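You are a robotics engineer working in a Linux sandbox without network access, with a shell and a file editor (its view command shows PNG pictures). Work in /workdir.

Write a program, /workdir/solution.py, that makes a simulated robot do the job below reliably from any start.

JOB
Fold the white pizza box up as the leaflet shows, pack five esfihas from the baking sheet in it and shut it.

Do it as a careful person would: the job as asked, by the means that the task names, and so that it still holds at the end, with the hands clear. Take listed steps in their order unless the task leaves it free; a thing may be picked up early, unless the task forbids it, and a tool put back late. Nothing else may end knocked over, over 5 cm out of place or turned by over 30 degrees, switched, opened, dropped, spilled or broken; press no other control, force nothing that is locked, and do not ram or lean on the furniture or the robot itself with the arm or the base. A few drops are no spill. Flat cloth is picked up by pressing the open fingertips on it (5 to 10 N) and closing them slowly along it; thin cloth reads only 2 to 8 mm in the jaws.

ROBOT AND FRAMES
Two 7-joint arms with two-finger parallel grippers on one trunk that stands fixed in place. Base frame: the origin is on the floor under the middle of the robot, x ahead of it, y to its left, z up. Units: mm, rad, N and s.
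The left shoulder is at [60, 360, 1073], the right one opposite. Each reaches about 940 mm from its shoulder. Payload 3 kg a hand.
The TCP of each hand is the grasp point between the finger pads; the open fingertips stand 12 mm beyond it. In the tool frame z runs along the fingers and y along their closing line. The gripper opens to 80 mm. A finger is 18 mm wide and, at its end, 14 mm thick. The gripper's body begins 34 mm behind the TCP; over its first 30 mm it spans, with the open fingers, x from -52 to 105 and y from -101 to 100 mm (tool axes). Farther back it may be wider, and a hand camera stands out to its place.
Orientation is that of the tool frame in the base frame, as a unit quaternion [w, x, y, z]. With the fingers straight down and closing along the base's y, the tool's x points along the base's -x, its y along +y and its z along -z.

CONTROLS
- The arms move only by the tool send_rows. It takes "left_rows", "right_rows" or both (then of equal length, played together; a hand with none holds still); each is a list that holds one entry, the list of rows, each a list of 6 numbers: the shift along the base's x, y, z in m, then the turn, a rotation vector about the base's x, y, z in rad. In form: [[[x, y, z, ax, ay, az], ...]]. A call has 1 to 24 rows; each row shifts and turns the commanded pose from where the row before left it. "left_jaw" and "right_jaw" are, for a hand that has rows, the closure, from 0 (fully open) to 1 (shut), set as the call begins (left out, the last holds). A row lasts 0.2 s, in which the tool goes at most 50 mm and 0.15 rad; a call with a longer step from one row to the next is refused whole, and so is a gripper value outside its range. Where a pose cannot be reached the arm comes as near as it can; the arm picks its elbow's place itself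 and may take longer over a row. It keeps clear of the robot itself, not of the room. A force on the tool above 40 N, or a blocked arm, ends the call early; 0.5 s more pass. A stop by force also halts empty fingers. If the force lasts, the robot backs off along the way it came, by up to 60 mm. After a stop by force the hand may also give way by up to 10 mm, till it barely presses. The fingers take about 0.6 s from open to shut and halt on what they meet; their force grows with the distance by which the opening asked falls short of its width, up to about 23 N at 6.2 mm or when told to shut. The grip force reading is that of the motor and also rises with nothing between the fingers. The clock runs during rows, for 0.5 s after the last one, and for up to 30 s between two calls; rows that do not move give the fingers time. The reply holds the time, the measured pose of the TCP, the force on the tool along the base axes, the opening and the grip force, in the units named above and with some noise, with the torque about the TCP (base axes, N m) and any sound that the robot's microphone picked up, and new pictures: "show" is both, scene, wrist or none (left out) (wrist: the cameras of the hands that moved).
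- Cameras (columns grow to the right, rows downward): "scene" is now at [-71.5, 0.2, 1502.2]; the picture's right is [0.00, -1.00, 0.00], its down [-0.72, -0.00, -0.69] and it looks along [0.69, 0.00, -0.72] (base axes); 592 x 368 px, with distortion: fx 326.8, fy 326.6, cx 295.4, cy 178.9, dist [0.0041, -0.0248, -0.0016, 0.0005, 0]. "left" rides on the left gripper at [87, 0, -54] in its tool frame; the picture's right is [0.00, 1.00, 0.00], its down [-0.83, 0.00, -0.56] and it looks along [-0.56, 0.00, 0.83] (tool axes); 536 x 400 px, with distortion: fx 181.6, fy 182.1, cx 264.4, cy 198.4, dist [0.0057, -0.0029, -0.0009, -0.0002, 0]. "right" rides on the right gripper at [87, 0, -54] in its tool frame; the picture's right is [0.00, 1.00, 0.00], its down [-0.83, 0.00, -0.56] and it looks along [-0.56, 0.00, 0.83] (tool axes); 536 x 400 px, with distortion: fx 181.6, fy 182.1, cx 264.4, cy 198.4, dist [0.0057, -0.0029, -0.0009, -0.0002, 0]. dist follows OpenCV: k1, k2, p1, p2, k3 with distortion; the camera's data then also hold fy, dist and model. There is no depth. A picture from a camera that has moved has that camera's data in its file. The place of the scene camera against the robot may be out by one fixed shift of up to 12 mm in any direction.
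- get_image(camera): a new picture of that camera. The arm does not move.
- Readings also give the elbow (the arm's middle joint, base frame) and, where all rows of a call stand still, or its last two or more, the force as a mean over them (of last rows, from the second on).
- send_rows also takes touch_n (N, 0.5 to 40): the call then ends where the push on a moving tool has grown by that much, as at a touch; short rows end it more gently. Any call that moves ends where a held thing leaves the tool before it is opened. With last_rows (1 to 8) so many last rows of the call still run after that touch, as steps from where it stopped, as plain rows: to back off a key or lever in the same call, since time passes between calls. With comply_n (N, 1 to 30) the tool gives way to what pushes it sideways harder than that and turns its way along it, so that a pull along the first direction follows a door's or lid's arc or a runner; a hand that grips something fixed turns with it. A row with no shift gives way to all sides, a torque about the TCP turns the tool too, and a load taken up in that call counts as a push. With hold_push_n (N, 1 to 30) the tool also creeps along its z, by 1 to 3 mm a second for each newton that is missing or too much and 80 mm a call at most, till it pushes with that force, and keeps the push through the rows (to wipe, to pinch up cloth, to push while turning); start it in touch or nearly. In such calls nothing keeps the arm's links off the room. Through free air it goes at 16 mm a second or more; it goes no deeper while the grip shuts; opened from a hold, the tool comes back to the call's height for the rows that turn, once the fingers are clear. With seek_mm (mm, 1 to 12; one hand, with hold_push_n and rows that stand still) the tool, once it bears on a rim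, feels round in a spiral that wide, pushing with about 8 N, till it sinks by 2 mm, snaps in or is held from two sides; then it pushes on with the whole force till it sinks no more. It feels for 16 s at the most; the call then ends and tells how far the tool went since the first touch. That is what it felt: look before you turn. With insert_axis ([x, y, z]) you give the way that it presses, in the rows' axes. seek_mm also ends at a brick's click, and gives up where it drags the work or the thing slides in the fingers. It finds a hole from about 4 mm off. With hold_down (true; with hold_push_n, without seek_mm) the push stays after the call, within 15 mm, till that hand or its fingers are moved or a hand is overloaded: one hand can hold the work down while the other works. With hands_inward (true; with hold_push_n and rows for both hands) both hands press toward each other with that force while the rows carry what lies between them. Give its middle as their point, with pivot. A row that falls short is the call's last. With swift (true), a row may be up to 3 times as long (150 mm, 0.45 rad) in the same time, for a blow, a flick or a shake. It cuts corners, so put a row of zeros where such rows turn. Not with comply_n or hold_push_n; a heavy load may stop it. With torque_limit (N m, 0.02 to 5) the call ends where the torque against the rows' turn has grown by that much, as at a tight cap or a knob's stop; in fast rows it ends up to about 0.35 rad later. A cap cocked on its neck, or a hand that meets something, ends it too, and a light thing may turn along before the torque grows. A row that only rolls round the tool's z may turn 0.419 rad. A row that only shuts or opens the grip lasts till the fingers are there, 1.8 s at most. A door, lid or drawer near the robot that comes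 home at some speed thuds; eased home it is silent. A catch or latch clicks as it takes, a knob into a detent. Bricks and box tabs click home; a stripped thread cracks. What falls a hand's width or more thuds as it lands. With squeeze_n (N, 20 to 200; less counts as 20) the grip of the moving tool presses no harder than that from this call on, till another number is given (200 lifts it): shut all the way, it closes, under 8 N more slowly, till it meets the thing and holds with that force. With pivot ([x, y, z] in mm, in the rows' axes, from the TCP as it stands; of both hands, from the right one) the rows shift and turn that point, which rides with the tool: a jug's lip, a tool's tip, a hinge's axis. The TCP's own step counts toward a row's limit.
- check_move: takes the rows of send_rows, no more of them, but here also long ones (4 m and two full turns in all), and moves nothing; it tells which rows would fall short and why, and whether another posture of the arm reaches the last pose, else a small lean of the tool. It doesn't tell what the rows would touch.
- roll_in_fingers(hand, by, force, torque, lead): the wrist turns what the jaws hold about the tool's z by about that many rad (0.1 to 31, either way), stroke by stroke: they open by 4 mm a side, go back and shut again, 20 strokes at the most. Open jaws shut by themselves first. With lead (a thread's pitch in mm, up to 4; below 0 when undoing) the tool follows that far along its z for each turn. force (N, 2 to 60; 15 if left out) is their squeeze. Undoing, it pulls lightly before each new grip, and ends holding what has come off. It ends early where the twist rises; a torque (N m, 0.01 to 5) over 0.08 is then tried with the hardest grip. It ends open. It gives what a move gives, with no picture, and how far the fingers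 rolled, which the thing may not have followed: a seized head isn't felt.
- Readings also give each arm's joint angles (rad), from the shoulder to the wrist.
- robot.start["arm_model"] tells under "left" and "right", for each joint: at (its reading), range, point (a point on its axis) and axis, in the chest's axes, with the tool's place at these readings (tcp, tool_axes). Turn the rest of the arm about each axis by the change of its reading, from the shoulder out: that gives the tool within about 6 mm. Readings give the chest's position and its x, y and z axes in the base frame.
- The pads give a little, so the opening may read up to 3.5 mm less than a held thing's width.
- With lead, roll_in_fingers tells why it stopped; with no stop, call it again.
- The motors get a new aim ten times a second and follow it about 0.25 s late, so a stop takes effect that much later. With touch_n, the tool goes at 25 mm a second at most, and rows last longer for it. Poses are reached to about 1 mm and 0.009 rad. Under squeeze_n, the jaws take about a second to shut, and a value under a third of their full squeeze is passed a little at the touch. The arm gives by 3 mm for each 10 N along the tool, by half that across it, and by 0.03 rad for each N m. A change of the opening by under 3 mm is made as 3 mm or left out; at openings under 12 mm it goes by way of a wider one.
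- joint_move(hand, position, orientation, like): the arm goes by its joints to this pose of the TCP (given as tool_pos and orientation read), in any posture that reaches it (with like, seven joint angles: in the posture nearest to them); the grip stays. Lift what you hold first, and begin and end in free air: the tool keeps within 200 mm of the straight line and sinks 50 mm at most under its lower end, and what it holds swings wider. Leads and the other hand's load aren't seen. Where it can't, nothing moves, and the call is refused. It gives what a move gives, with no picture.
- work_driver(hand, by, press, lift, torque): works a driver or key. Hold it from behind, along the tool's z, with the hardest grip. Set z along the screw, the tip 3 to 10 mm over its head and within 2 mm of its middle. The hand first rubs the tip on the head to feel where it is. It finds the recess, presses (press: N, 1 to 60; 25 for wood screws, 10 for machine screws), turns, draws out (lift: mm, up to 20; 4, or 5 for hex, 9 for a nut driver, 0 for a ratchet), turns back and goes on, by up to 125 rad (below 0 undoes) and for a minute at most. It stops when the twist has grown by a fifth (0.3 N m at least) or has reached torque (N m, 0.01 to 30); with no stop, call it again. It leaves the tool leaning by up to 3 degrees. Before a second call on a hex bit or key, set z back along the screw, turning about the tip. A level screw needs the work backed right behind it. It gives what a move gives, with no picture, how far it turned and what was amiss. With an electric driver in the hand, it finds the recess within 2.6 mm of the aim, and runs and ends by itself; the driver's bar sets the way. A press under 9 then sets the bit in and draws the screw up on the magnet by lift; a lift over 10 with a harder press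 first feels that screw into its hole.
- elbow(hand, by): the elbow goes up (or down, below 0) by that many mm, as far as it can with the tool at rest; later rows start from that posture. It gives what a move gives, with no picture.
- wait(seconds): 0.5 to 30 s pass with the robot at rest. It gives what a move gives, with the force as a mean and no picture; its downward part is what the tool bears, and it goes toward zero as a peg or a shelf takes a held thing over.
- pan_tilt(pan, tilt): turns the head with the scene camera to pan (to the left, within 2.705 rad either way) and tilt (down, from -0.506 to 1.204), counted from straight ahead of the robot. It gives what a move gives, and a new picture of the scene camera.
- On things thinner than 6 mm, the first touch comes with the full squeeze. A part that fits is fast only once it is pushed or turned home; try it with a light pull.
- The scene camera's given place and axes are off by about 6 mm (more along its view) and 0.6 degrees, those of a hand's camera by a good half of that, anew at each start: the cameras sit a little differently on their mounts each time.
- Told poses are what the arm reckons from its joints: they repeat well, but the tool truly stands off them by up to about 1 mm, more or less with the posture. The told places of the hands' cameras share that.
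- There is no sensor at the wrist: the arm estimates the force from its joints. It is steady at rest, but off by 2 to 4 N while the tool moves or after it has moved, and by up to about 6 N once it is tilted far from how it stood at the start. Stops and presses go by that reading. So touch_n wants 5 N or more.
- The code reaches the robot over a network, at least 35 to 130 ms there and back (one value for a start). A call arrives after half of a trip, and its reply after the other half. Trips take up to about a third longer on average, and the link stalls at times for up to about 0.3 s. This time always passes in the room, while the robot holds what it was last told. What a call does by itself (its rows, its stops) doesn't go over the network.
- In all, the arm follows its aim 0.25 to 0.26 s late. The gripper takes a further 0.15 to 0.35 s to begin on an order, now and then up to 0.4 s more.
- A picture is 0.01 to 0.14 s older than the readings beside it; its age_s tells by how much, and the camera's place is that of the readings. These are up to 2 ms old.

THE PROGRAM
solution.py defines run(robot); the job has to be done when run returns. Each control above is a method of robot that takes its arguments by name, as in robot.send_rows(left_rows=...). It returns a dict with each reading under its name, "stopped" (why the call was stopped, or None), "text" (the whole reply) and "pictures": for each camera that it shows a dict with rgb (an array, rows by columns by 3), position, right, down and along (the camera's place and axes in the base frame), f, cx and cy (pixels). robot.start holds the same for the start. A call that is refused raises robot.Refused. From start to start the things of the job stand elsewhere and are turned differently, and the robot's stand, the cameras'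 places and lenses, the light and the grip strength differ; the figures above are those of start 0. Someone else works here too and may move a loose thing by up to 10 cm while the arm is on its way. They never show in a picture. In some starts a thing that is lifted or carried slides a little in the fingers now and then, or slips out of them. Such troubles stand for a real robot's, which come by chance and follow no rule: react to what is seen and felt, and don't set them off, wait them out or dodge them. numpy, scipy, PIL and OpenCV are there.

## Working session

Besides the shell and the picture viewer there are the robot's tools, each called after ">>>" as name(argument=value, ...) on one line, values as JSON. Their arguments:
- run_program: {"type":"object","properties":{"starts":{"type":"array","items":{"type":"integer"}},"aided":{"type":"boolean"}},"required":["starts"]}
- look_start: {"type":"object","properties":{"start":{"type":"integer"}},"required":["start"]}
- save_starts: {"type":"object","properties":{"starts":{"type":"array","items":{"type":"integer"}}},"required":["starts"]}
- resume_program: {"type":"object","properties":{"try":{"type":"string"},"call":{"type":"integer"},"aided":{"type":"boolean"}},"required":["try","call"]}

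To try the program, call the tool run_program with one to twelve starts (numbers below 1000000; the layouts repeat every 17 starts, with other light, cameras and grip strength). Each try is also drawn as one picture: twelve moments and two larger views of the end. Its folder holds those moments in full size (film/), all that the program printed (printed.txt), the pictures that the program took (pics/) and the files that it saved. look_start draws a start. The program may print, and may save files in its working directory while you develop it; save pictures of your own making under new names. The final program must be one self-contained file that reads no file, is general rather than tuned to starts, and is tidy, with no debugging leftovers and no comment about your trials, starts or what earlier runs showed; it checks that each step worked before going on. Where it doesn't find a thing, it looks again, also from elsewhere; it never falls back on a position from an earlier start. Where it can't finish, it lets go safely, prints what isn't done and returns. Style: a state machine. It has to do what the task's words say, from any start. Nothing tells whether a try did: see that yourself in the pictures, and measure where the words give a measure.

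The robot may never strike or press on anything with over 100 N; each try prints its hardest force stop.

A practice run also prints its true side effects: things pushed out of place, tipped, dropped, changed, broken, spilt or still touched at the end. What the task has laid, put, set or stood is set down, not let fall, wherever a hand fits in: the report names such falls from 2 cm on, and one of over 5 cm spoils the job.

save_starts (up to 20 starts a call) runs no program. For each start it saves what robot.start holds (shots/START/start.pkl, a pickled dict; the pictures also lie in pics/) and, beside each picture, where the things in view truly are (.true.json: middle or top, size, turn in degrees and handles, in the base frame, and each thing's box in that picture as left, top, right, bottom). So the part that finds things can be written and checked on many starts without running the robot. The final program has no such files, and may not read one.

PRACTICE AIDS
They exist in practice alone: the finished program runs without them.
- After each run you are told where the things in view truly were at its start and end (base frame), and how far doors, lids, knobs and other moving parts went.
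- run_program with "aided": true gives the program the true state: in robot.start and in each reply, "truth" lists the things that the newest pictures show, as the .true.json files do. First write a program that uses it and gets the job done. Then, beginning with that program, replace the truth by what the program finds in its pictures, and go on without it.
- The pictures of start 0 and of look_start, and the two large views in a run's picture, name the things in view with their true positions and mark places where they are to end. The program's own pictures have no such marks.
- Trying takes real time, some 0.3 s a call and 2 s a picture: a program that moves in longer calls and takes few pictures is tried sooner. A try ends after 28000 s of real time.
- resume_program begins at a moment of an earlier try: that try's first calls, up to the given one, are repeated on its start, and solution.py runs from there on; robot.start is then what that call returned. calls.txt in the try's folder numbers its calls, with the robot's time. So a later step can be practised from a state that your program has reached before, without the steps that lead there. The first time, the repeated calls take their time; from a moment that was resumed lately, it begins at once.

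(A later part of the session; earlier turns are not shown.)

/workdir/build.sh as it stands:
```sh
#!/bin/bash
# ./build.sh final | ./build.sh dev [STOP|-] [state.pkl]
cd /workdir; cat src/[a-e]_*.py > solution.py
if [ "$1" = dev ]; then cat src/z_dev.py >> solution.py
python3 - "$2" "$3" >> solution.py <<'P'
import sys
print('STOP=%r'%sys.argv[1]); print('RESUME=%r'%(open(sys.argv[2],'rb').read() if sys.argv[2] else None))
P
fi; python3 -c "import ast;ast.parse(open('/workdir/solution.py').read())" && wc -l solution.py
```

```bash
cd /workdir && cat src/e_job.py | sed -n 520,1030p
```

```text
        first = self.first_look[1]
        start, goal = self.frame, Frame.level(first['x'], first['y'], self.table, first['yaw'])
        with suppress(Setback):
            self.arms.go(RIGHT, *[side_grip(start.towards(goal, share).shifted(4 * Z), RIGHT, 55, 17)
                                  for share in np.linspace(0, 1, 4)], step=8, twist=3)
        return 'stuck'

    def far_side(self):
        """Step 2, second half: lifts the blank by its near side, so that the far one can be gripped."""
        arms = self.arms
        self.hold_near()
        work = self.free_place(max(538, self.from_edge(92)), 24, BLANK, 220)
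        lifted, air = self.frame.shifted(80 * Z), work.shifted(80 * Z)
        self.rest = {RIGHT: [side_grip(work.shifted(2 * Z), RIGHT, 52, 17)]}
        arms.travel({LEFT: side_grip(air.sub((50, 0, 0)), LEFT, 75, 130)}, self.table + 220,
                    {LEFT: FULL_GAP})
        arms.go(RIGHT, side_grip(self.frame.shifted(3 * Z), RIGHT, 55, 17),
                side_grip(self.frame.shifted(25 * Z), RIGHT, 44, 17),
                *[side_grip(lifted.towards(air, share), RIGHT, angle, 17)
                  for share, angle in ((0, 38), (0.33, 34), (0.66, 30), (1, 30))], step=25)
        self.check_grip(RIGHT)
        self.expect(air, {'near side': 30})
        self.look(doubts={**PLACE, 'z': 10, 'pitch': 4, 'roll': 5, 'back wall': 3})
        held = BOX.frames(self.box)['base']
        arms.go(LEFT, side_grip(held, LEFT, 42, 62))
        arms.go(LEFT, side_grip(held, LEFT, 42, 12), step=25)
        self.close_on(LEFT)
        below = self.frame

        def both(*stages):
            return {LEFT: [side_grip(below.shifted(z * Z), LEFT, far, 15) for z, far, _ in stages],
                    RIGHT: [side_grip(work.shifted(z * Z), RIGHT, near, 17) for z, _, near in stages]}

        self.rest = both((1, 62, 54))
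        if arms.gap(LEFT) > 4.5:
            arms.move(both((70, 60, 32), (70, 80, 34), (70, 45, 32)), step=20, twist=7)
        arms.move(both((60, 50, 32), (30, 65, 35), (3, 80, 36)), step=20, twist=7)
        with suppress(Shortfall):
            arms.move(both((3, 100, 34), (3, 118, 34)), step=20, twist=7)
        arms.move(both((3, 90, 42), (1, 62, 54)), step=20, twist=7)
        self.rest = {}
        self.let_go(LEFT)
        self.expect(below, {'near side': 54, 'far side': 56, 'back wall': 0})
        self.turn_to_work()
        self.require('far side', 35)
        return 'far_ears'

    def fold_ear(self, hand, end):
        """Sweeps the back (end = 1) or front (-1) ear of the hand's side in with shut fingers."""
        arms, sign = self.arms, SIGN[hand]
        slope = np.clip(self.box[SIDE[hand] + ' side'] - 4, 59, 70)
        crease = self.frame.sub((sign * HALF_X, end * 98.3, AXIS), turn(Y, sign * (90 - slope)))

        def finger(swept, off=0, up=0):
            along = vec(-sign * sind(swept), end * cosd(swept), 0)
            normal = vec(sign * cosd(swept), end * sind(swept), 0)
            width = AXIS + off + 9 * abs(normal[0]) + FINGER * abs(normal[1])
            return crease.tip(33 * along + width * normal + (18 + up) * Z, hand_down(90 - 90 * sign))

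        arms.travel({hand: finger(0, 12, 9).shifted(50 * Z)}, self.table + 80, {hand: 0})
        arms.go(hand, finger(0, 12, 9))
        arms.go(hand, *[finger(swept, 0, 5 * (swept < 40)) for swept in np.linspace(15, 169, 7)],
                step=15)
        arms.go(hand, finger(144), finger(144, 0, 55), step=25)
        self.expect(angles={f'{SIDE[hand]} {"back" if end > 0 else "front"} ear': 86})

    def far_ears(self):
        """Step 3, first half."""
        if self.holder != RIGHT:
            self.turn_to_work()
        for end in (1, -1):
            self.fold_ear(LEFT, end)
        self.watch_far()
        self.look('far side', 'far front ear', 'far back ear')
        self.require('far front ear', 65)
        self.require('far back ear', 65)
        return 'near_ears'

    def push_near_side_over(self):
        """Bends the near side far in with shut fingers, so that it stands up by itself."""
        arms, box = self.arms, self.frame

        def finger(angle):
            return side_finger(box, RIGHT, -33 * cosd(angle) - AXIS * sind(angle),
                               33 * sind(angle) - AXIS * cosd(angle))

        arms.go(RIGHT, side_finger(box, RIGHT, -40, 75), side_finger(box, RIGHT, -40, 22), gap=0)
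        arms.sync(RIGHT)
        unloaded = arms.force(RIGHT)[2]
        arms.go(RIGHT, side_finger(box, RIGHT, -26, 22), side_finger(box, RIGHT, -12, 28),
                *[finger(angle) for angle in (90, 105, 120, 135, 142)], step=10)
        for _ in range(4):
            push = arms.force(RIGHT)[2] - unloaded
            if push > 13:
                break
            arms.shift(RIGHT, -Z * min(3.5, (17 - push) / 2.8))
        arms.go(RIGHT, finger(115), finger(95), side_finger(box, RIGHT, -18, 36),
                side_finger(box, RIGHT, -18, 80), step=20)
        self.expect(angles={'near side': 75})

    def near_ears(self):
        """Step 3, second half."""
        arms = self.arms
        self.hold_far()
        self.watch_front()
        self.look('near side')
        if self.box['near side'] < 70:
            self.push_near_side_over()
            self.watch_front()
            self.look('near side')
            self.require('near side', 62)
        arms.go(RIGHT, side_finger(self.frame, RIGHT, -30, 85), gap=0)
        for end in (1, -1):
            self.fold_ear(RIGHT, end)
        arms.go(RIGHT, *[side_finger(self.frame, RIGHT, inward, up) for inward, up in
                         ((-32, 80), (-32, 26), (-1, 28), (-25, 28), (-25, 80))], step=20)
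        self.watch_front()
        self.look('near side', 'near front ear', 'near back ear')
        self.require('near side', 60)
        self.require('near front ear', 65)
        self.require('near back ear', 65)
        return 'front_wall'

    def front_wall(self):
        """Step 4: lifts the box to get a finger under the front wall's end, and raises that."""
        arms = self.arms
        self.hold_far()
        box = self.frame

        def finger(y, z, lean):
            return box.tip((-20, y, z), hand_down(180, -10, -lean), (0, -FULL_GAP / 2, 12))

        def under(angle, inset, lean):
            radius = 86.4 - inset
            return finger(-HALF_Y - radius * cosd(angle) - 4 * sind(angle),
                          radius * sind(angle) + AXIS - 4 * cosd(angle), lean)

        arms.travel({RIGHT: finger(-215, 70, 35)}, self.table + 90, {RIGHT: FULL_GAP})
        home = arms.pose(LEFT)
        self.rest = {LEFT: [home]}
        self.ease()
        arms.go(LEFT, home.shifted(42 * Z - 5 * box.axes[:, 0]), step=15)
        self.check_grip(LEFT, 1.5, 12)
        arms.go(RIGHT, finger(-215, 12, 35), finger(-181, 11, 35), step=25)
        arms.go(LEFT, home.shifted(Z), step=15)
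        self.rest = {}
        self.press(LEFT)
        arms.go(RIGHT, *[under(angle, 9, 35) for angle in (20, 30, 40)], step=10)
        arms.go(RIGHT, under(55, 12, 30), under(70, 14, 20), under(80, 14, 15), step=15)
        arms.go(RIGHT, under(55, 12, 20), finger(-185, 45, 10), finger(-195, 100, 0), step=25)
        self.expect(angles={'front wall': 38})
        self.watch_front()
        self.look('front wall')
        self.require('front wall', 22)
        return 'roll_over'

    def roll_over(self):
        """Step 5: one finger rolls the wall's top over while the other keeps the near side upright."""
        arms, gap = self.arms, 45
        self.hold_far()
        box = self.frame

        def sweeping(y, z, tilt, side_x):
            return box.tip((side_x + gap * cosd(tilt) * cosd(20), y, z),
                           hand_down(70) @ turn(X, -tilt), (9, gap / 2, 12))

        def swivelling(heading, tilt, y, z):
            return box.tip((-58, y, z), hand_down(heading) @ turn(X, -tilt), (0, gap / 2, 12))

        arms.travel({RIGHT: sweeping(-200, 100, 20, -113)}, self.table + 110, {RIGHT: gap})
        arms.go(RIGHT, *[sweeping(*stage, -113) for stage in
                         ((-200, 40, 20), (-172, 42, 20), (-155, 54, 25), (-135, 61, 32),
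                          (-107, 63, 35))], step=15)
        arms.go(RIGHT, sweeping(-103, 62, 35, -96), step=8)
        self.expect(angles={'front wall': 52, 'wall top': 55, 'inner wall': 25})
        for stage in ((-91, 62, 35), (-83, 59.5, 33), (-75, 55, 29), (-68, 48.5, 22), (-64, 40.5, 15)):
            arms.go(RIGHT, sweeping(*stage, -96), step=6)
            if np.linalg.norm(arms.force(RIGHT)) > 30:
                raise Setback('the wall top does not roll over')
        arms.go(RIGHT, *[swivelling(*stage) for stage in
                         ((70, 4, -72.5, 40), (70, -7, -72.5, 41.5), (105, -7, -72, 41.5),
                          (145, -7, -69, 41.5), (180, -7, -66, 41), (180, 0, -65, 40))], step=8, twist=7)
        return 'lock_tabs'

    def lock_tabs(self):
        """Step 6: pinches the inner wall to the front wall and rocks it till both tabs click."""
        arms, box = self.arms, self.frame
        arms.clicks = 0

        def astride(gap, z, tilt):
            return box.tip((-56, -103.5 + gap / 2, z), hand_down(180) @ turn(X, -tilt))

        def pinch(*stages, **options):
            """The springy wall comes and goes between the fingers, which is no slip."""
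            for _ in range(3):
                with suppress(Slip):
                    return arms.go(RIGHT, *[astride(*stage) for stage in stages], **options)

        def height():
            return arms.fingertips(RIGHT)[2] - self.table

        for gap, z, tilt in ((39, 34, 0), (36, 22, -2), (33, 11, -4), (29, 8, -6), (29, 12, -6)):
            pinch((gap, z, tilt), gap=gap, step=4)
        pinch((23, 13, -6), gap=0, step=1)
        for _ in range(8):
            pinch((max(9.4, arms.gap(RIGHT) - 5), height() + 1.5, 6), step=2, twist=3.5)
            gap, z = arms.gap(RIGHT), height()
            pinch((gap + 2, z, -10), step=2, twist=4.5)
            if gap < 11.5:
                pinch((13, z - 5, -12), (9.4, z - 8, 0), (9.4, z - 1, 0), step=2, twist=4.5)
            if gap < 11.5 and arms.clicks >= 2:
                break
        self.let_go(RIGHT)
        self.expect(angles=LOCKED)
        self.watch_front()
        self.look('front wall')
        self.require('front wall', 78, 100)
        self.locked = LOCKED
        self.expect(angles=LOCKED)
        return 'back_wall'

    def raise_back_wall(self, length):
        """Tips the tray to get a finger under the lid's end, and pushes the back wall past upright."""
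        self.hold_at(self.home_place())
        if self.box['back wall'] >= 18:
            return
        arms, box = self.arms, self.frame
        back, up = vec(0, cosd(42), sind(42)), vec(0, -sind(42), cosd(42))

        def lid_end(tilt, angle):
            return box.local(pitched(box, tilt).world(behind(length, angle)))

        def push(*stages, step):
            arms.go(LEFT, *[backhand(box, behind(*stage)) for stage in stages], step=step)

        arms.travel({LEFT: backhand(box, lid_end(25, -4) + 40 * back - 25 * up)}, self.table + 200,
                    {LEFT: FULL_GAP})
        self.ease()
        self.rest = {RIGHT: [front_grip(box)]}
        arms.go(RIGHT, front_grip(pitched(box, 25)), twist=4.5)
        arms.go(LEFT, backhand(box, lid_end(25, -4) - 25 * back - 25 * up), step=25)
        stages = ((19, 6), (13, 16), (6, 27), (0, 37))
        arms.move({RIGHT: [front_grip(pitched(box, tilt)) for tilt, _ in stages],
                   LEFT: [backhand(box, lid_end(*stage) - 25 * back) for stage in stages]},
                  step=20, twist=4.5)
        self.rest = {}
        self.press(RIGHT)
        reach = length - 26
        push((reach, 50), (reach, 65), (reach, 80), (reach, 93), (170, 93), (115, 94), step=30)
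        push((112, 102), (110, 109), step=10)
        push((115, 98), (reach, 95), (reach, 80), (reach, 65), (reach, 48), (300, 42), step=35)
        self.expect(angles={'back wall': 31, 'lid': 9})
        self.watch_lid()
        self.look(*LID)
        self.require('back wall', 18, 60)

    def back_wall(self):
        """Step 7."""
        self.raise_back_wall(263)
        return 'far_wing'

    def twist_wing(self, side, sign):
        """Step 8: grips a wing from the side and twists it in."""
        arms, lid = self.arms, BOX.frames(self.box)['lid']

        def twist(*angles):
            arms.go(LEFT, *[wing_grip(lid, sign, angle) for angle in angles])

        arms.travel({LEFT: wing_grip(lid, sign, 80, 130)}, self.table + 250, {LEFT: 76})
        arms.go(LEFT, wing_grip(lid, sign, 35, 60))
        arms.go(LEFT, wing_grip(lid, sign, 35), step=25)
        self.close_on(LEFT)
        if arms.gap(LEFT) > 4.5:
            twist(55, 75, 42)
        twist(60, 85, 105, 119, 95, 66)
        self.check_grip(LEFT, 1.5, 12)
        arms.open(LEFT, 40)
        arms.go(LEFT, wing_grip(lid, sign, 66, 70), wing_grip(lid, sign, 85, 130))
        self.expect(angles={side + ' wing': 58})
        self.watch_lid()
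        self.look(*LID, side + ' wing')
        self.require(side + ' wing', 30)

    def far_wing(self):
        self.hold_at(self.home_place(30))
        self.twist_wing('far', 1)
        return 'near_wing'

    def near_wing(self):
        self.hold_at(self.home_place(-33, 602))
        self.twist_wing('near', -1)
        return 'flap'

    def flap(self):
        """Step 8: twists the flap in. It has to stay springy, for that keeps the lid shut."""
        self.hold_at(self.home_place())
        arms, box = self.arms, self.frame
        rise = self.box['back wall'] + 0.82 * self.box['lid']
        arms.travel({LEFT: flap_grip(box, rise, rise, 70)}, self.table + 260, {LEFT: FULL_GAP})
        arms.go(LEFT, flap_grip(box, rise, rise), step=25)
        self.close_on(LEFT)
        arms.go(LEFT, *[flap_grip(box, *stage) for stage in
                        ((rise, rise + 30), (45, 110), (40, 135), (35, 155), (48, 112))], step=30)
        self.check_grip(LEFT, 1.5, 12)
        self.let_go(LEFT)
        self.expect(angles={'flap': 57})
        self.watch_lid()
        self.look(*LID, 'flap')
        self.require('flap', 30)
        return 'iron_far_wing'

    def iron_wing(self, side, sign):
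        """Step 8: presses the lid on the table with one finger and lays a wing flat with the other.

        The wing then stands upright by itself, and slides in behind the side as the lid shuts.
        """
        self.hold_at(self.home_place())
        arms, box, rise = self.arms, self.frame, self.box['back wall'] + self.box['lid']

        def finger(gap, lean, z, share=0, x=-62):
            crease = box.sub(behind(WALL + 100, rise * share) + vec(sign * LID_HALF, 0, AXIS),
                             turn(X, 0.4 * rise * share) @ turn(Z, 90 - 90 * sign))
            return crease.tip((x, 0, z), hand_down(180 + 90 * sign, -lean),
                              (0, sign * (gap / 2 + FINGER), 12))

        arms.travel({LEFT: finger(80, 10, 70, 1, -50)}, self.table + 130 + 3 * rise,
                    {LEFT: FULL_GAP})
        arms.go(LEFT, *[finger(80, 10, z, share, -50) for z, share in
                        ((8, 1), (8, 0.7), (8, 0.35), (3, 0))], step=25)
        arms.go(LEFT, finger(70, 10, 3), gap=70, step=8)
        unloaded = arms.force(LEFT)[2]
        arms.go(LEFT, finger(70, 10, -5), step=4)
        z = -5 - np.clip((19 + unloaded - arms.force(LEFT)[2]) / 2.7, -3, 5)
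        self.expect(angles={'back wall': 0, 'lid': 0})
        for gap, lean in ((58, 13), (46, 18), (34, 24), (24, 24), (16, 20)):
            with suppress(Slip):
                arms.go(LEFT, finger(gap, lean, z), gap=gap, step=20)
        with suppress(Slip):
            arms.go(LEFT, finger(16, 6, z + 2), twist=6)
        with suppress(Slip):
            arms.go(LEFT, finger(16, 6, 10), finger(16, 6, 80), step=20)
        self.expect(angles={side + ' wing': 92})
        self.hover(LEFT, (20, 220, 190), 180)
        self.look('back wall', side + ' wing')
        self.require(side + ' wing', 76)

    def iron_far_wing(self):
        self.iron_wing('far', 1)
        return 'iron_near_wing'

    def iron_near_wing(self):
        self.iron_wing('near', -1)
        return 'raise_lid'

    def raise_lid(self):
        self.raise_back_wall(233)
        return 'pack'

    def finger_room(self, middle, heading, others):
        """How far the open fingers about an esfiha stay from others, the sheet's rim and the walls."""
        across = ESFIHA_RADIUS + 5 + np.linspace(0, FINGER, 4)
        fingers = Frame.level(*middle, heading).world(grid_of([-9, 0, 9], np.r_[across, -across], [0]))
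        return min(np.abs(beyond(fingers, self.sheet, SHEET_HALF) + 2).min() - 3,
                   np.abs(beyond(fingers, self.frame, (HALF_X, HALF_Y))).min() - 6,
                   *[np.linalg.norm((fingers - other)[:, :2], axis=1).min() - ESFIHA_RADIUS
                     for other in others])

    def grip_heading(self, middle, others):
        """The hand's heading that leaves its fingers room and keeps its body clear of the rest."""
        if beyond(middle, self.frame, (HALF_X, HALF_Y)) < 0:
            return max(self.frame.yaw + np.arange(195, 346, 15), key=lambda heading: min(
                self.finger_room(middle, heading, others), 12) - abs(heading - 260) / 100)
        far_end = self.sheet.world(edge_points(rectangle(*SHEET_HALF), 10)[0])[:, 0].max()

        def worth(heading):
            body = Frame.level(*middle, heading).world([(-40, 100, 0), (-40, -100, 0), (105, 0, 0)])
            return (min(self.finger_room(middle, heading, others), 8) - abs(heading - 215) / 50
                    - max(body[:, 0].max() - far_end, 0) / 8)

        return max(np.arange(120, 301, 10), key=worth)

    def over(self, middle, heading, height):
        """The right hand with its fingertips about an esfiha there, lifted by that height."""
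        return Frame(middle, np.eye(3)).tip((height + 2.5) * Z, hand_down(heading))

    def pick_esfiha(self, middle, others):
        """Grips the esfiha that was seen there, gently. Returns its place and the hand's heading."""
        arms, heading = self.arms, self.grip_heading(middle, others)
        arms.travel({RIGHT: self.over(middle, heading, 75)}, self.table + 90, {RIGHT: FULL_GAP})
        view, = arms.views(RIGHT)
        seen = find_esfihas([view], self.box, middle[2], around(middle[0], 60, 2), around(middle[1], 60, 2))
        seen = [place for place in seen if np.linalg.norm(place - middle) < 15]
        if not seen:
            raise Setback('the esfiha is no longer where it was')
        middle = centre_esfiha(view, seen[0])
        arms.go(RIGHT, self.over(middle, heading, 19), gap=2 * ESFIHA_RADIUS + 10, step=15)
        if np.linalg.norm(centre_esfiha(*arms.views(RIGHT), middle) - middle) > 10:
            raise Setback('the esfiha has moved')
        if not arms.go(RIGHT, self.over(middle, heading, 0), step=2.5, touch_n=6):
            raise Setback('a finger has met something beside the esfiha')
        for pinch in (2, 3.2, 4.5):
            arms.stay(RIGHT, 6, gap=2 * ESFIHA_RADIUS - pinch)
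            if arms.squeeze(RIGHT) > 2.5:
                return middle, heading
            arms.stay(RIGHT, 3, gap=2 * ESFIHA_RADIUS + 4)
        raise Setback('the esfiha was not gripped')

    def carry_esfiha(self, middle, heading, spot, others):
        """Carries the gripped esfiha low over the wall and sets it down."""
        arms, turned = self.arms, self.grip_heading(spot, others)
        clear = WALL + 5
        outside = beyond(middle, self.frame, (HALF_X, HALF_Y))
        share = np.clip((outside - 70) / np.linalg.norm(spot - middle), 0, 1)
        way = [self.over(middle, heading, 28)] + [
            self.over(middle + part * (spot - middle), heading + part * (turned - heading), height)
            for part, height in ((0.7 * share, 28), (share, clear), (0.5 + share / 2, clear), (1, clear))]
        self.rest = {RIGHT: [self.over(middle, heading, height) for height in (clear, 0.5)]}
        arms.go(RIGHT, *way, step=25)
        self.rest = {}
        if not arms.holds(RIGHT):
            raise Slip('the esfiha slipped from the fingers')
        arms.go(RIGHT, self.over(spot, turned, 0.5), step=12)
        arms.open(RIGHT, 2 * ESFIHA_RADIUS + 7)
        arms.withdraw(RIGHT, 70)

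    def look_in_box(self):
        """The esfihas that lie in the box."""
        self.hover(RIGHT, (-10, -30, 150), 240)
        self.look()
        x, y = self.frame.origin[:2]
        seen = find_esfihas(self.views[1:2], self.box, self.table + CARD, around(x, 150, 2.5), around(y, 150, 2.5))
        return [centre_esfiha(self.views[1], place) for place in seen
                if beyond(place, self.frame, (HALF_X, HALF_Y)) < -15]

    def look_at_sheet(self):
        """The esfihas that lie outside the box."""
        views, middle = [], self.sheet.origin
        for shift in (vec(-10, 0, 0), vec(-60, 110, 50), vec(20, -110, 50)):
            place = vec(np.clip(middle[0], 520, 660), middle[1], self.table + 220) + shift
            self.arms.travel({RIGHT: Frame(place, hand_down(180, 8))}, self.table + 150, {RIGHT: FULL_GAP})
            views += self.arms.views(RIGHT)
            seen = [place for place in self.find_esfihas(views, self.box)
                    if beyond(place, self.frame, (HALF_X, HALF_Y)) > 15]
            if len(seen) + self.packed >= ESFIHAS:
                break
        return views, seen

    def pack(self):
        """Sets one more esfiha in the box, or finds that all are in it."""
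        place = self.free_place(self.from_edge(108), 0, WALLS, 150)
        if self.holder or self.frame.apart(place, WALLS) > 40:
            self.slide_to(place)
            self.let_go(RIGHT, 34)
        self.hover(LEFT, (30, 250, 260), 120, lean_y=10)
        inside = self.look_in_box()
        self.packed = len(inside)
        if self.packed >= ESFIHAS:
            return 'shut_lid'
        spots = [self.frame.world((x, y, CARD)) for x, y in SPOTS]
        free = [spot for spot in spots if all(np.linalg.norm(spot - place) > 14 for place in inside)]
        astray = [place for place in inside if all(np.linalg.norm(spot - place) > 14 for spot in spots)]
        if astray:
            middle = astray[0]
            inside = others = [place for place in inside if place is not middle]
            spot = min(free, key=lambda spot: np.linalg.norm(spot - middle))
        else:
            views, seen = self.look_at_sheet()
            if not seen:
                raise Setback('no more esfihas are to be seen')
            if len(seen) >= 2:
                self.sheet = find_sheet(views, self.table, self.sheet.origin)
            middle = max(seen, key=lambda place: place[1])
            others, spot = [place for place in seen if place is not middle], free[0]
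            if beyond(middle, self.sheet, SHEET_HALF) > 0:
                middle[2] = self.table
        self.carry_esfiha(*self.pick_esfiha(middle, others), spot, inside)
        return 'pack'

    def shut_lid(self):
        """Step 9: the left hand brings the lid over, the right one stops the tray and tucks the flap in."""
        arms, box = self.arms, self.frame
        arms.travel({RIGHT: shoehorn(box, -130, 40, 20)}, self.table + 85, {RIGHT: 72})
        arms.go(RIGHT, shoehorn(box, -104, 26, 20), step=15)
        arms.travel({LEFT: backhand(box, behind(290, 36))}, self.table + 260, {LEFT: FULL_GAP})
        arms.go(LEFT, backhand(box, behind(270, 27)))
        arms.go(LEFT, *[backhand(box, behind(*stage)) for stage in
                        ((207, 27), (207, 50), (207, 65), (207, 80), (207, 93), (170, 93), (115, 94),
                         (112, 102), (110, 108))], step=30)
        arms.go(LEFT, astride_lid(box, 50), astride_lid(box, 41), step=10)
        arms.go(RIGHT, shoehorn(box, -140, 47, 15))
        arms.go(LEFT, astride_lid(box, 23.5), twist=4)
        arms.go(RIGHT, shoehorn(box, -86, 47, 15), step=8)
        for lean, y in ((19, -86), (14, -89)):
            arms.move({LEFT: [astride_lid(box, lean)], RIGHT: [shoehorn(box, y, 47, 15)]}, twist=2.3)
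        arms.go(RIGHT, shoehorn(box, -125, 49, 15), step=10)
        arms.go(LEFT, astride_lid(box, 8), twist=2.3)
        arms.shift(LEFT, box.axes @ vec(0, 10, 10), step=5)
        arms.shift(LEFT, box.axes @ vec(0, 60, 130))
        self.expect(angles={'back wall': 90, 'lid': 91, 'flap': 89})
        self.hover(RIGHT, (-40, -170, 120), 250, lean_y=-15)
        self.look('lid', 'far wing', 'near wing',
                  or_else={'back wall': 44, 'lid': 45, 'flap': 57})
        if self.box['back wall'] + self.box['lid'] < 178.5:
            raise Setback('the lid stands ajar')
        self.require('far wing', 40)
        self.require('near wing', 40)
        return 'done'


def run(robot):
    Job(robot).run()
```

```bash
cd /workdir && cat src/d_arms.py src/z_dev.py
```

```text
# ---------------------------------------------------------------------------------------------
# The arms

FINGER, FULL_GAP = 13.3, 80
SHOULDER = {LEFT: vec(60, 360, 1073), RIGHT: vec(60, -360, 1073)}
SIGN = {RIGHT: -1, LEFT: 1}
MID_HEADING = {LEFT: 126, RIGHT: 248}
ROW_GRAIN = vec(1e-4, 1e-4, 1e-4, 1e-3, 1e-3, 1e-3)


class Setback(Exception):
    """A step did not go as planned."""


class Shortfall(Setback):
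    """An arm could not get to its aim."""


class Slip(Setback):
    """What a hand held has left its fingers."""


def even_rows(shift, swing, count):
    """Rows that add up to the shift and the turn, although the robot rounds each of them."""
    marks = np.outer(np.linspace(0, 1, count + 1), np.r_[shift / 1000, swing])
    return np.diff(np.rint(marks / ROW_GRAIN) * ROW_GRAIN, axis=0).tolist()


class Arms:
    """Moves the hands through poses of their TCPs, and takes pictures."""

    def __init__(self, robot):
        self.robot, self.readings, self.mounts = robot, dict(robot.start), Counter()
        self.aim = {hand: self.pose(hand) for hand in SHOULDER}
        self.clicks = 0

    def pose(self, hand):
        w, x, y, z = self.readings[hand + '_orientation']
        axes = Rotation.from_quat([x, y, z, w]).as_matrix()
        return Frame(self.readings[hand + '_tool_pos'], axes)

    def fingertips(self, hand):
        return self.pose(hand).world((0, 0, 12))

    def force(self, hand):
        return vec(*self.readings[hand + '_ft_force'])

    def gap(self, hand):
        return self.readings[hand + '_finger_gap']

    def squeeze(self, hand):
        return self.readings[hand + '_gripper_force']

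    def holds(self, hand):
        return self.gap(hand) > 1.5 and self.squeeze(hand) > 1.5

    def wound_up(self, hand):
        """Whether the upper arm or the wrist has turned over, which cuts the arm's reach."""
        joints = np.abs(self.readings[hand + '_joint angles'])
        return joints[2] > 1.3 or joints[4] > 1.7

    def sync(self, *hands):
        """Takes the measured pose for the commanded one; true only of a hand in free air."""
        for hand in hands:
            self.aim[hand] = self.pose(hand)

    def send(self, rows, gaps, options):
        """One call of send_rows. Tells whether it ran to its end."""
        arguments = {hand + '_rows': [rows[hand]] for hand in rows}
        arguments.update({hand + '_jaw': 1 - gap / FULL_GAP
                          for hand, gap in gaps.items() if gap is not None})
        try:
            reply = self.robot.send_rows(**arguments, **options)
        except self.robot.Refused as refusal:
            raise Setback(f'a move was refused: {refusal}')
        self.readings.update(reply)
        self.clicks += sum(line.count('click') for line in reply['text'].split('\n')
                           if line.startswith('heard'))
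        why = reply['stopped']
        if why:
            self.sync(*rows)
            if 'blocked' in why:
                raise Shortfall(why)
            if 'touch_n' not in options and any(np.any(steps) for steps in rows.values()):
                raise Slip(why) if 'left the tool' in why else Setback(why)
        return not why

    def move(self, ways, gaps=None, step=45, twist=8, **options):
        """Leads each hand through its poses, by at most `step` mm and `twist` degrees a row."""
        rows = {hand: [] for hand in ways}
        for poses in zip(*ways.values()):
            legs = {hand: (pose.origin - self.aim[hand].origin,
                           rotation_vector(pose.axes @ self.aim[hand].axes.T))
                    for hand, pose in zip(ways, poses)}
            count = max(1, *[int(np.ceil(max(np.linalg.norm(shift) / step,
                                             np.degrees(np.linalg.norm(swing)) / twist)))
                             for shift, swing in legs.values()])
            for hand, (shift, swing) in legs.items():
                rows[hand] += even_rows(shift, swing, count)
            self.aim.update(zip(ways, poses))
        for first in range(0, len(next(iter(rows.values()))), 24):
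            part = {hand: rows[hand][first:first + 24] for hand in rows}
            if not self.send(part, gaps or {}, options):
                return False
        for hand in ways:
            pose, aim = self.pose(hand), self.aim[hand]
            if (np.linalg.norm(pose.origin - aim.origin) > 15
                    or np.linalg.norm(rotation_vector(pose.axes @ aim.axes.T)) > 0.12):
                self.sync(*ways)
                raise Shortfall(f'the {hand} hand fell short of its aim')
        return True

    def go(self, hand, *poses, gap=None, **options):
        return self.move({hand: poses}, {hand: gap}, **options)

    def shift(self, hand, shift, **options):
        return self.go(hand, self.aim[hand].shifted(shift), **options)

    def withdraw(self, hand, distance, way=None):
        self.shift(hand, distance * unit(-self.aim[hand].axes[:, 2] if way is None else way))
        self.sync(hand)

    def stay(self, hand, rows, gap=None, **options):
        self.send({hand: [[0] * 6] * rows}, {hand: gap}, options)

    def shut(self, hand):
        self.stay(hand, 5, gap=0)

    def open(self, hand, gap):
        self.stay(hand, 4, gap=gap)
        self.sync(hand)

    def way_to(self, hand, pose, height):
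        """Poses that lead there at that height or more, the wrist turning the way that it can."""
        start, end = (frame.shifted(Z * max(height - frame.origin[2], 0))
                      for frame in (self.aim[hand], pose))
        headings = []
        for frame in (start, end):
            matrix = frame.axes @ hand_down(MID_HEADING[hand]).T
            headings.append(np.degrees(np.arctan2(matrix[1, 0] - matrix[0, 1],
                                                  matrix[0, 0] + matrix[1, 1])))
        middle = start.towards(end, 0.5)
        if abs(headings[1] - headings[0]) > 120:
            middle.axes = hand_down(MID_HEADING[hand] + np.mean(headings))
        return [start, middle, end, pose]

    def unwind(self, hand, pose, height):
        """Brings an arm back to its plain posture, above that pose."""
        start, _, end, _ = self.way_to(hand, pose, height)
        self.go(hand, start)
        x, y, z, w = Rotation.from_matrix(end.axes).as_quat()
        reach = end.origin - SHOULDER[hand]
        plain = [-SIGN[hand] * np.arctan2(reach[1], reach[0]), 0.5, 0, 1.7, 0, 0.8, -0.8]
        with suppress(self.robot.Refused):
            self.readings.update(self.robot.joint_move(
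                hand=hand, position=end.origin.tolist(), orientation=[w, x, y, z], like=plain))
        self.sync(hand)

    def travel(self, goals, height, gaps=None):
        """Takes hands to their goals through free air, unwinding an arm where that is needed."""
        def approach():
            for hand in filter(self.wound_up, goals):
                self.unwind(hand, goals[hand], height + 50)
            self.move({hand: self.way_to(hand, goals[hand], height) for hand in goals}, gaps)
            self.sync(*goals)

        self.sync(*goals)
        try:
            approach()
        except Shortfall:
            if not any(map(self.wound_up, goals)):
                raise
        if any(map(self.wound_up, goals)):
            approach()

    def blockers(self, camera):
        """Balls (middle, radius) that fill the parts of the robot which may hide things."""
        rods = []
        for hand in SHOULDER:
            at, half = self.pose(hand).world, self.gap(hand) / 2
            rods += [(at((0, side * (half + 7), 3)), at((0, side * (half + 14), -34)), 15)
                     for side in (1, -1)]
            rods.append((at((0, -80, -66)), at((0, 80, -66)), 46))
            if hand != camera:
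                wrist, elbow = at((0, 0, -215)), vec(*self.readings[hand + '_elbow'])
                rods += [(at((0, 0, -100)), wrist, 60), (at((40, 0, -70)), at((90, 0, -60)), 28),
                         (wrist, elbow, 85), (elbow, SHOULDER[hand], 85)]
        return [(ball, radius) for start, end, radius in rods for ball in
                np.linspace(start, end, int(1.5 * np.linalg.norm(end - start) / radius) + 2)]

    def views(self, *cameras):
        return [View(camera, self.robot.get_image(camera=camera)['pictures'][camera], self.mounts,
                     self.blockers(camera)) for camera in cameras]


# ======== development harness ========
import pickle,time,traceback
np.set_printoptions(precision=1,suppress=True,linewidth=200)
TN={'left side':'near side','right side':'far side','left front ear':'near front ear','right front ear':'far front ear','left back ear':'near back ear','right back ear':'far back ear','left lid wing':'near wing','right lid wing':'far wing','lid flap':'flap'}
SH={'near side':'NS','far side':'FS','near front ear':'NFE','far front ear':'FFE','near back ear':'NBE','far back ear':'FBE','front wall':'FW','wall top':'WT','inner wall':'IW','back wall':'BW','lid':'LID','near wing':'NW','far wing':'FWg','flap':'FL'}
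class Spy:
    def __init__(s,robot):
        s.robot=robot; s.Refused=robot.Refused; s.n=0; s.T={}; s.fresh=set(); s.last={}; s.f=open('log.txt','w'); s.E=[]; s.job=None; s.sets=0
        s.start=dict(robot.start); s.truth(s.start)
        if RESUME: s.start.update(s.wait(seconds=0.5))
    def log(s,*a): print(*a,file=s.f); s.f.flush()
    def truth(s,r):
        if not r.get('truth'): return
        s.E=[t for t in r['truth'] if t['name']=='esfiha'] or s.E
        for t in r['truth']:
            k=t['name'].replace('white pizza box','').strip() or 'box'; k=TN.get(k,k); s.T[k]=t; s.fresh.add(k)
    def changes(s):
        o=[]
        for k,t in s.T.items():
            if 'now' in t and abs(t['now']-s.last.get(k,0))>1.5: o.append('%s=%.0f'%(SH.get(k,k),t['now'])); s.last[k]=t['now']
        for k in ('box','baking sheet'):
            if k in s.T:
                t=s.T[k]; v=vec(*t['centre'],t['yaw'],t['tilt'])
                if np.abs(v-s.last.get(k,0)).max()>1.5: o.append(k+' %d %d %d y%d t%d'%tuple(v)); s.last[k]=v
        return ' '.join(o)
    def __getattr__(s,name):
        def call(**k):
            r=getattr(s.robot,name)(**k); s.n+=name!='get_image' or 1; s.truth(r)
            if name=='joint_move': s.log(' ',s.n,'UNWIND',k['hand'],vec(*r[k['hand']+'_joint angles']),r['stopped'] or '')
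            if name=='send_rows':
                import sys
                fr=sys._getframe(); st=[]
                while fr:
                    if fr.f_locals.get('self') is s.job and fr.f_code.co_name not in('run','wrap'): st.append('%s:%d'%(fr.f_code.co_name,fr.f_lineno))
                    fr=fr.f_back
                b=s.job.frame; o=[]
                for h in (LEFT,RIGHT):
                    if h+'_rows' in k:
                        q=r[h+'_orientation']; p=Frame(r[h+'_tool_pos'],Rotation.from_quat([*q[1:],q[0]]).as_matrix())
                        o.append('%s%s F%s g%.1f/%.0f%s'%(h[0].upper(),np.rint(b.local(p.world((0,0,12)))).astype(int),np.rint(vec(*r[h+'_ft_force'])@b.axes).astype(int),r[h+'_finger_gap'],r[h+'_gripper_force'],' J%s'%vec(*r[h+'_joint angles']) if abs(r[h+'_joint angles'][4])>1.7 or abs(r[h+'_joint angles'][2])>1.0 else ''))
                s.log(' ',s.n,st[0] if st else '',*o,'|',s.changes(),*[l for l in r['text'].split('\n') if l.startswith('heard')],(r['stopped'] or '')[:110],r['text'].split('time_s')[0].strip()[:200] if 'short' in r['text'] else '')
            return r
        return call
    def dump(s,tag,views,prior,extra=None):
        pickle.dump(dict(tag=tag,views=[(v.name,{**v.picture,'rgb':cv2.imencode('.png',v.rgb)[1]},v.blockers) for v in views],mounts=dict(views[0].mounts),prior=prior,box=dict(s.job.box),T=dict(s.T),fresh=set(s.fresh),E=s.E,extra=extra),open('look_%03d.pkl'%s.n,'wb'))
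def run(robot):
    spy=Spy(robot); job=spy.job=Job(spy); first='survey'
    if RESUME:
        d=pickle.loads(RESUME); first=d.pop('state'); job.arms.mounts.update(d.pop('mounts')); job.arms.aim={h:Frame(*f) for h,f in d.pop('aim').items()}
        job.__dict__.update({k:Frame(*v[1:]) if isinstance(v,tuple) and v[:1]==('F',) else v for k,v in d.items()})
    look=job.look
    def wrap(*a,**k):
        prior=dict(job.box); spy.fresh=set(); t0=time.process_time()
        res=0
        try: res=look(*a,**k)
        except Setback:
            spy.log('LOOKFAIL'); res=None
            if not CRUTCH: raise
        finally:
            t=spy.T.get('box'); b=job.box; o=''
            if t: o='err %s'%vec(b['x']-t['centre'][0],b['y']-t['centre'][1],b['z']+1.3-t['centre'][2],wrapped(b['yaw']-t['yaw']))+('' if 'box' in spy.fresh else '(stale)')
            spy.log('LOOK',spy.n,o,'agr %.2f n%d %.0fs'%(agreement(b,job.views),len(job.views),time.process_time()-t0),*['%s %.0f/%.0f%s'%(SH[n],b[n],spy.T[n]['now'],'' if n in spy.fresh else '?') for n in CREASES if n in spy.T and (n in a or abs(b[n]-spy.T[n]['now'])>6)],spy.changes())
            spy.dump(a,job.views,prior,{**k,'locked':list(job.locked),'holder':job.holder})
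        if CRUTCH and 'box' in spy.fresh:
            if res is None or np.hypot(b['x']-t['centre'][0],b['y']-t['centre'][1])>6 or abs(wrapped(b['yaw']-t['yaw']))>3:
                spy.log('CRUTCH pose'); b.update(x=t['centre'][0],y=t['centre'][1],yaw=t['yaw']); res=np.hypot(b['x']-prior['x'],b['y']-prior['y'])
        for n in a:
            if CRUTCH and n in spy.fresh and abs(b[n]-spy.T[n]['now'])>10: spy.log('CRUTCH',n); b[n]=spy.T[n]['now']
        return res or 0
    job.look=wrap
    ce=centre_esfiha
    def ce2(v,m):
        r=ce(v,m); spy.log('   centre',r-m); return r
    globals()['centre_esfiha']=ce2
    pick=job.pick_esfiha
    def wrap2(m,o):
        r=pick(m,o); t=min(spy.E,key=lambda t:np.linalg.norm(t['centre']-r[0])); spy.log('PICK',r[0],r[1],'rough err',(m-t['centre'])[:2],'err',r[0]-t['centre']+9*Z,'squeeze',job.arms.squeeze(RIGHT)); return r
    job.pick_esfiha=wrap2
    lib=job.look_in_box
    def wrap3():
        r=lib(); spy.log('INBOX',*[job.frame.local(p)[:2] for p in r],'true',*[np.rint(job.frame.local(t['centre'])) for t in spy.E if abs(job.frame.local(t['centre'])[1])<110]); return r
    job.look_in_box=wrap3
    def stated(name,fn):
        def wrap():
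            spy.log('STATE',name,'at call',spy.n,'t=%.0f'%job.arms.readings['time_s'],'table %.1f'%job.table,'edge',None if job.edge is None else vec(job.edge.origin[0],job.edge.yaw),'sheet',None if job.sheet is None else vec(*job.sheet.origin[:2],job.sheet.yaw),'clock',time.strftime('%M:%S'))
            d={k:('F',v.origin,v.axes) if isinstance(v,Frame) else v for k,v in job.__dict__.items() if k not in('arms','views','first_look') and not callable(v)}
            pickle.dump({**d,'state':name,'mounts':dict(job.arms.mounts),'aim':{h:(f.origin,f.axes) for h,f in job.arms.aim.items()}},open('state_%03d.pkl'%spy.n,'wb'))
            if name==STOP: raise KeyboardInterrupt
            try:
                nxt=fn()
                if name=='calibrate': spy.dump('cal',job.views,dict(job.box)); spy.log('MOUNTS',*[vec(*[job.arms.mounts[c,i] for i in range(6)]) for c in('scene',LEFT,RIGHT)])
                return nxt
            except Setback as e:
                spy.log('SETBACK',name,e,'JL',vec(*job.arms.readings['left_joint angles']),'JR',vec(*job.arms.readings['right_joint angles']))
                spy.sets+=1
                if spy.sets>MAXSET: print('SETBACK',name,spy.n,str(e)[:100]); raise KeyboardInterrupt
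                raise
        return wrap
    for name in STATES: setattr(job,name,stated(name,getattr(job,name)))
    try: job.run(first)
    except (Setback,KeyboardInterrupt): pass
    except Exception: print(traceback.format_exc()[-700:])
    spy.log('END',spy.n,spy.changes())
CRUTCH=False; MAXSET=6
STATES=['regroup',*STEPS]
```

```bash
cd /workdir && cp -r src src_ctx11 && ./build.sh dev
```

```text
1958 solution.py
```

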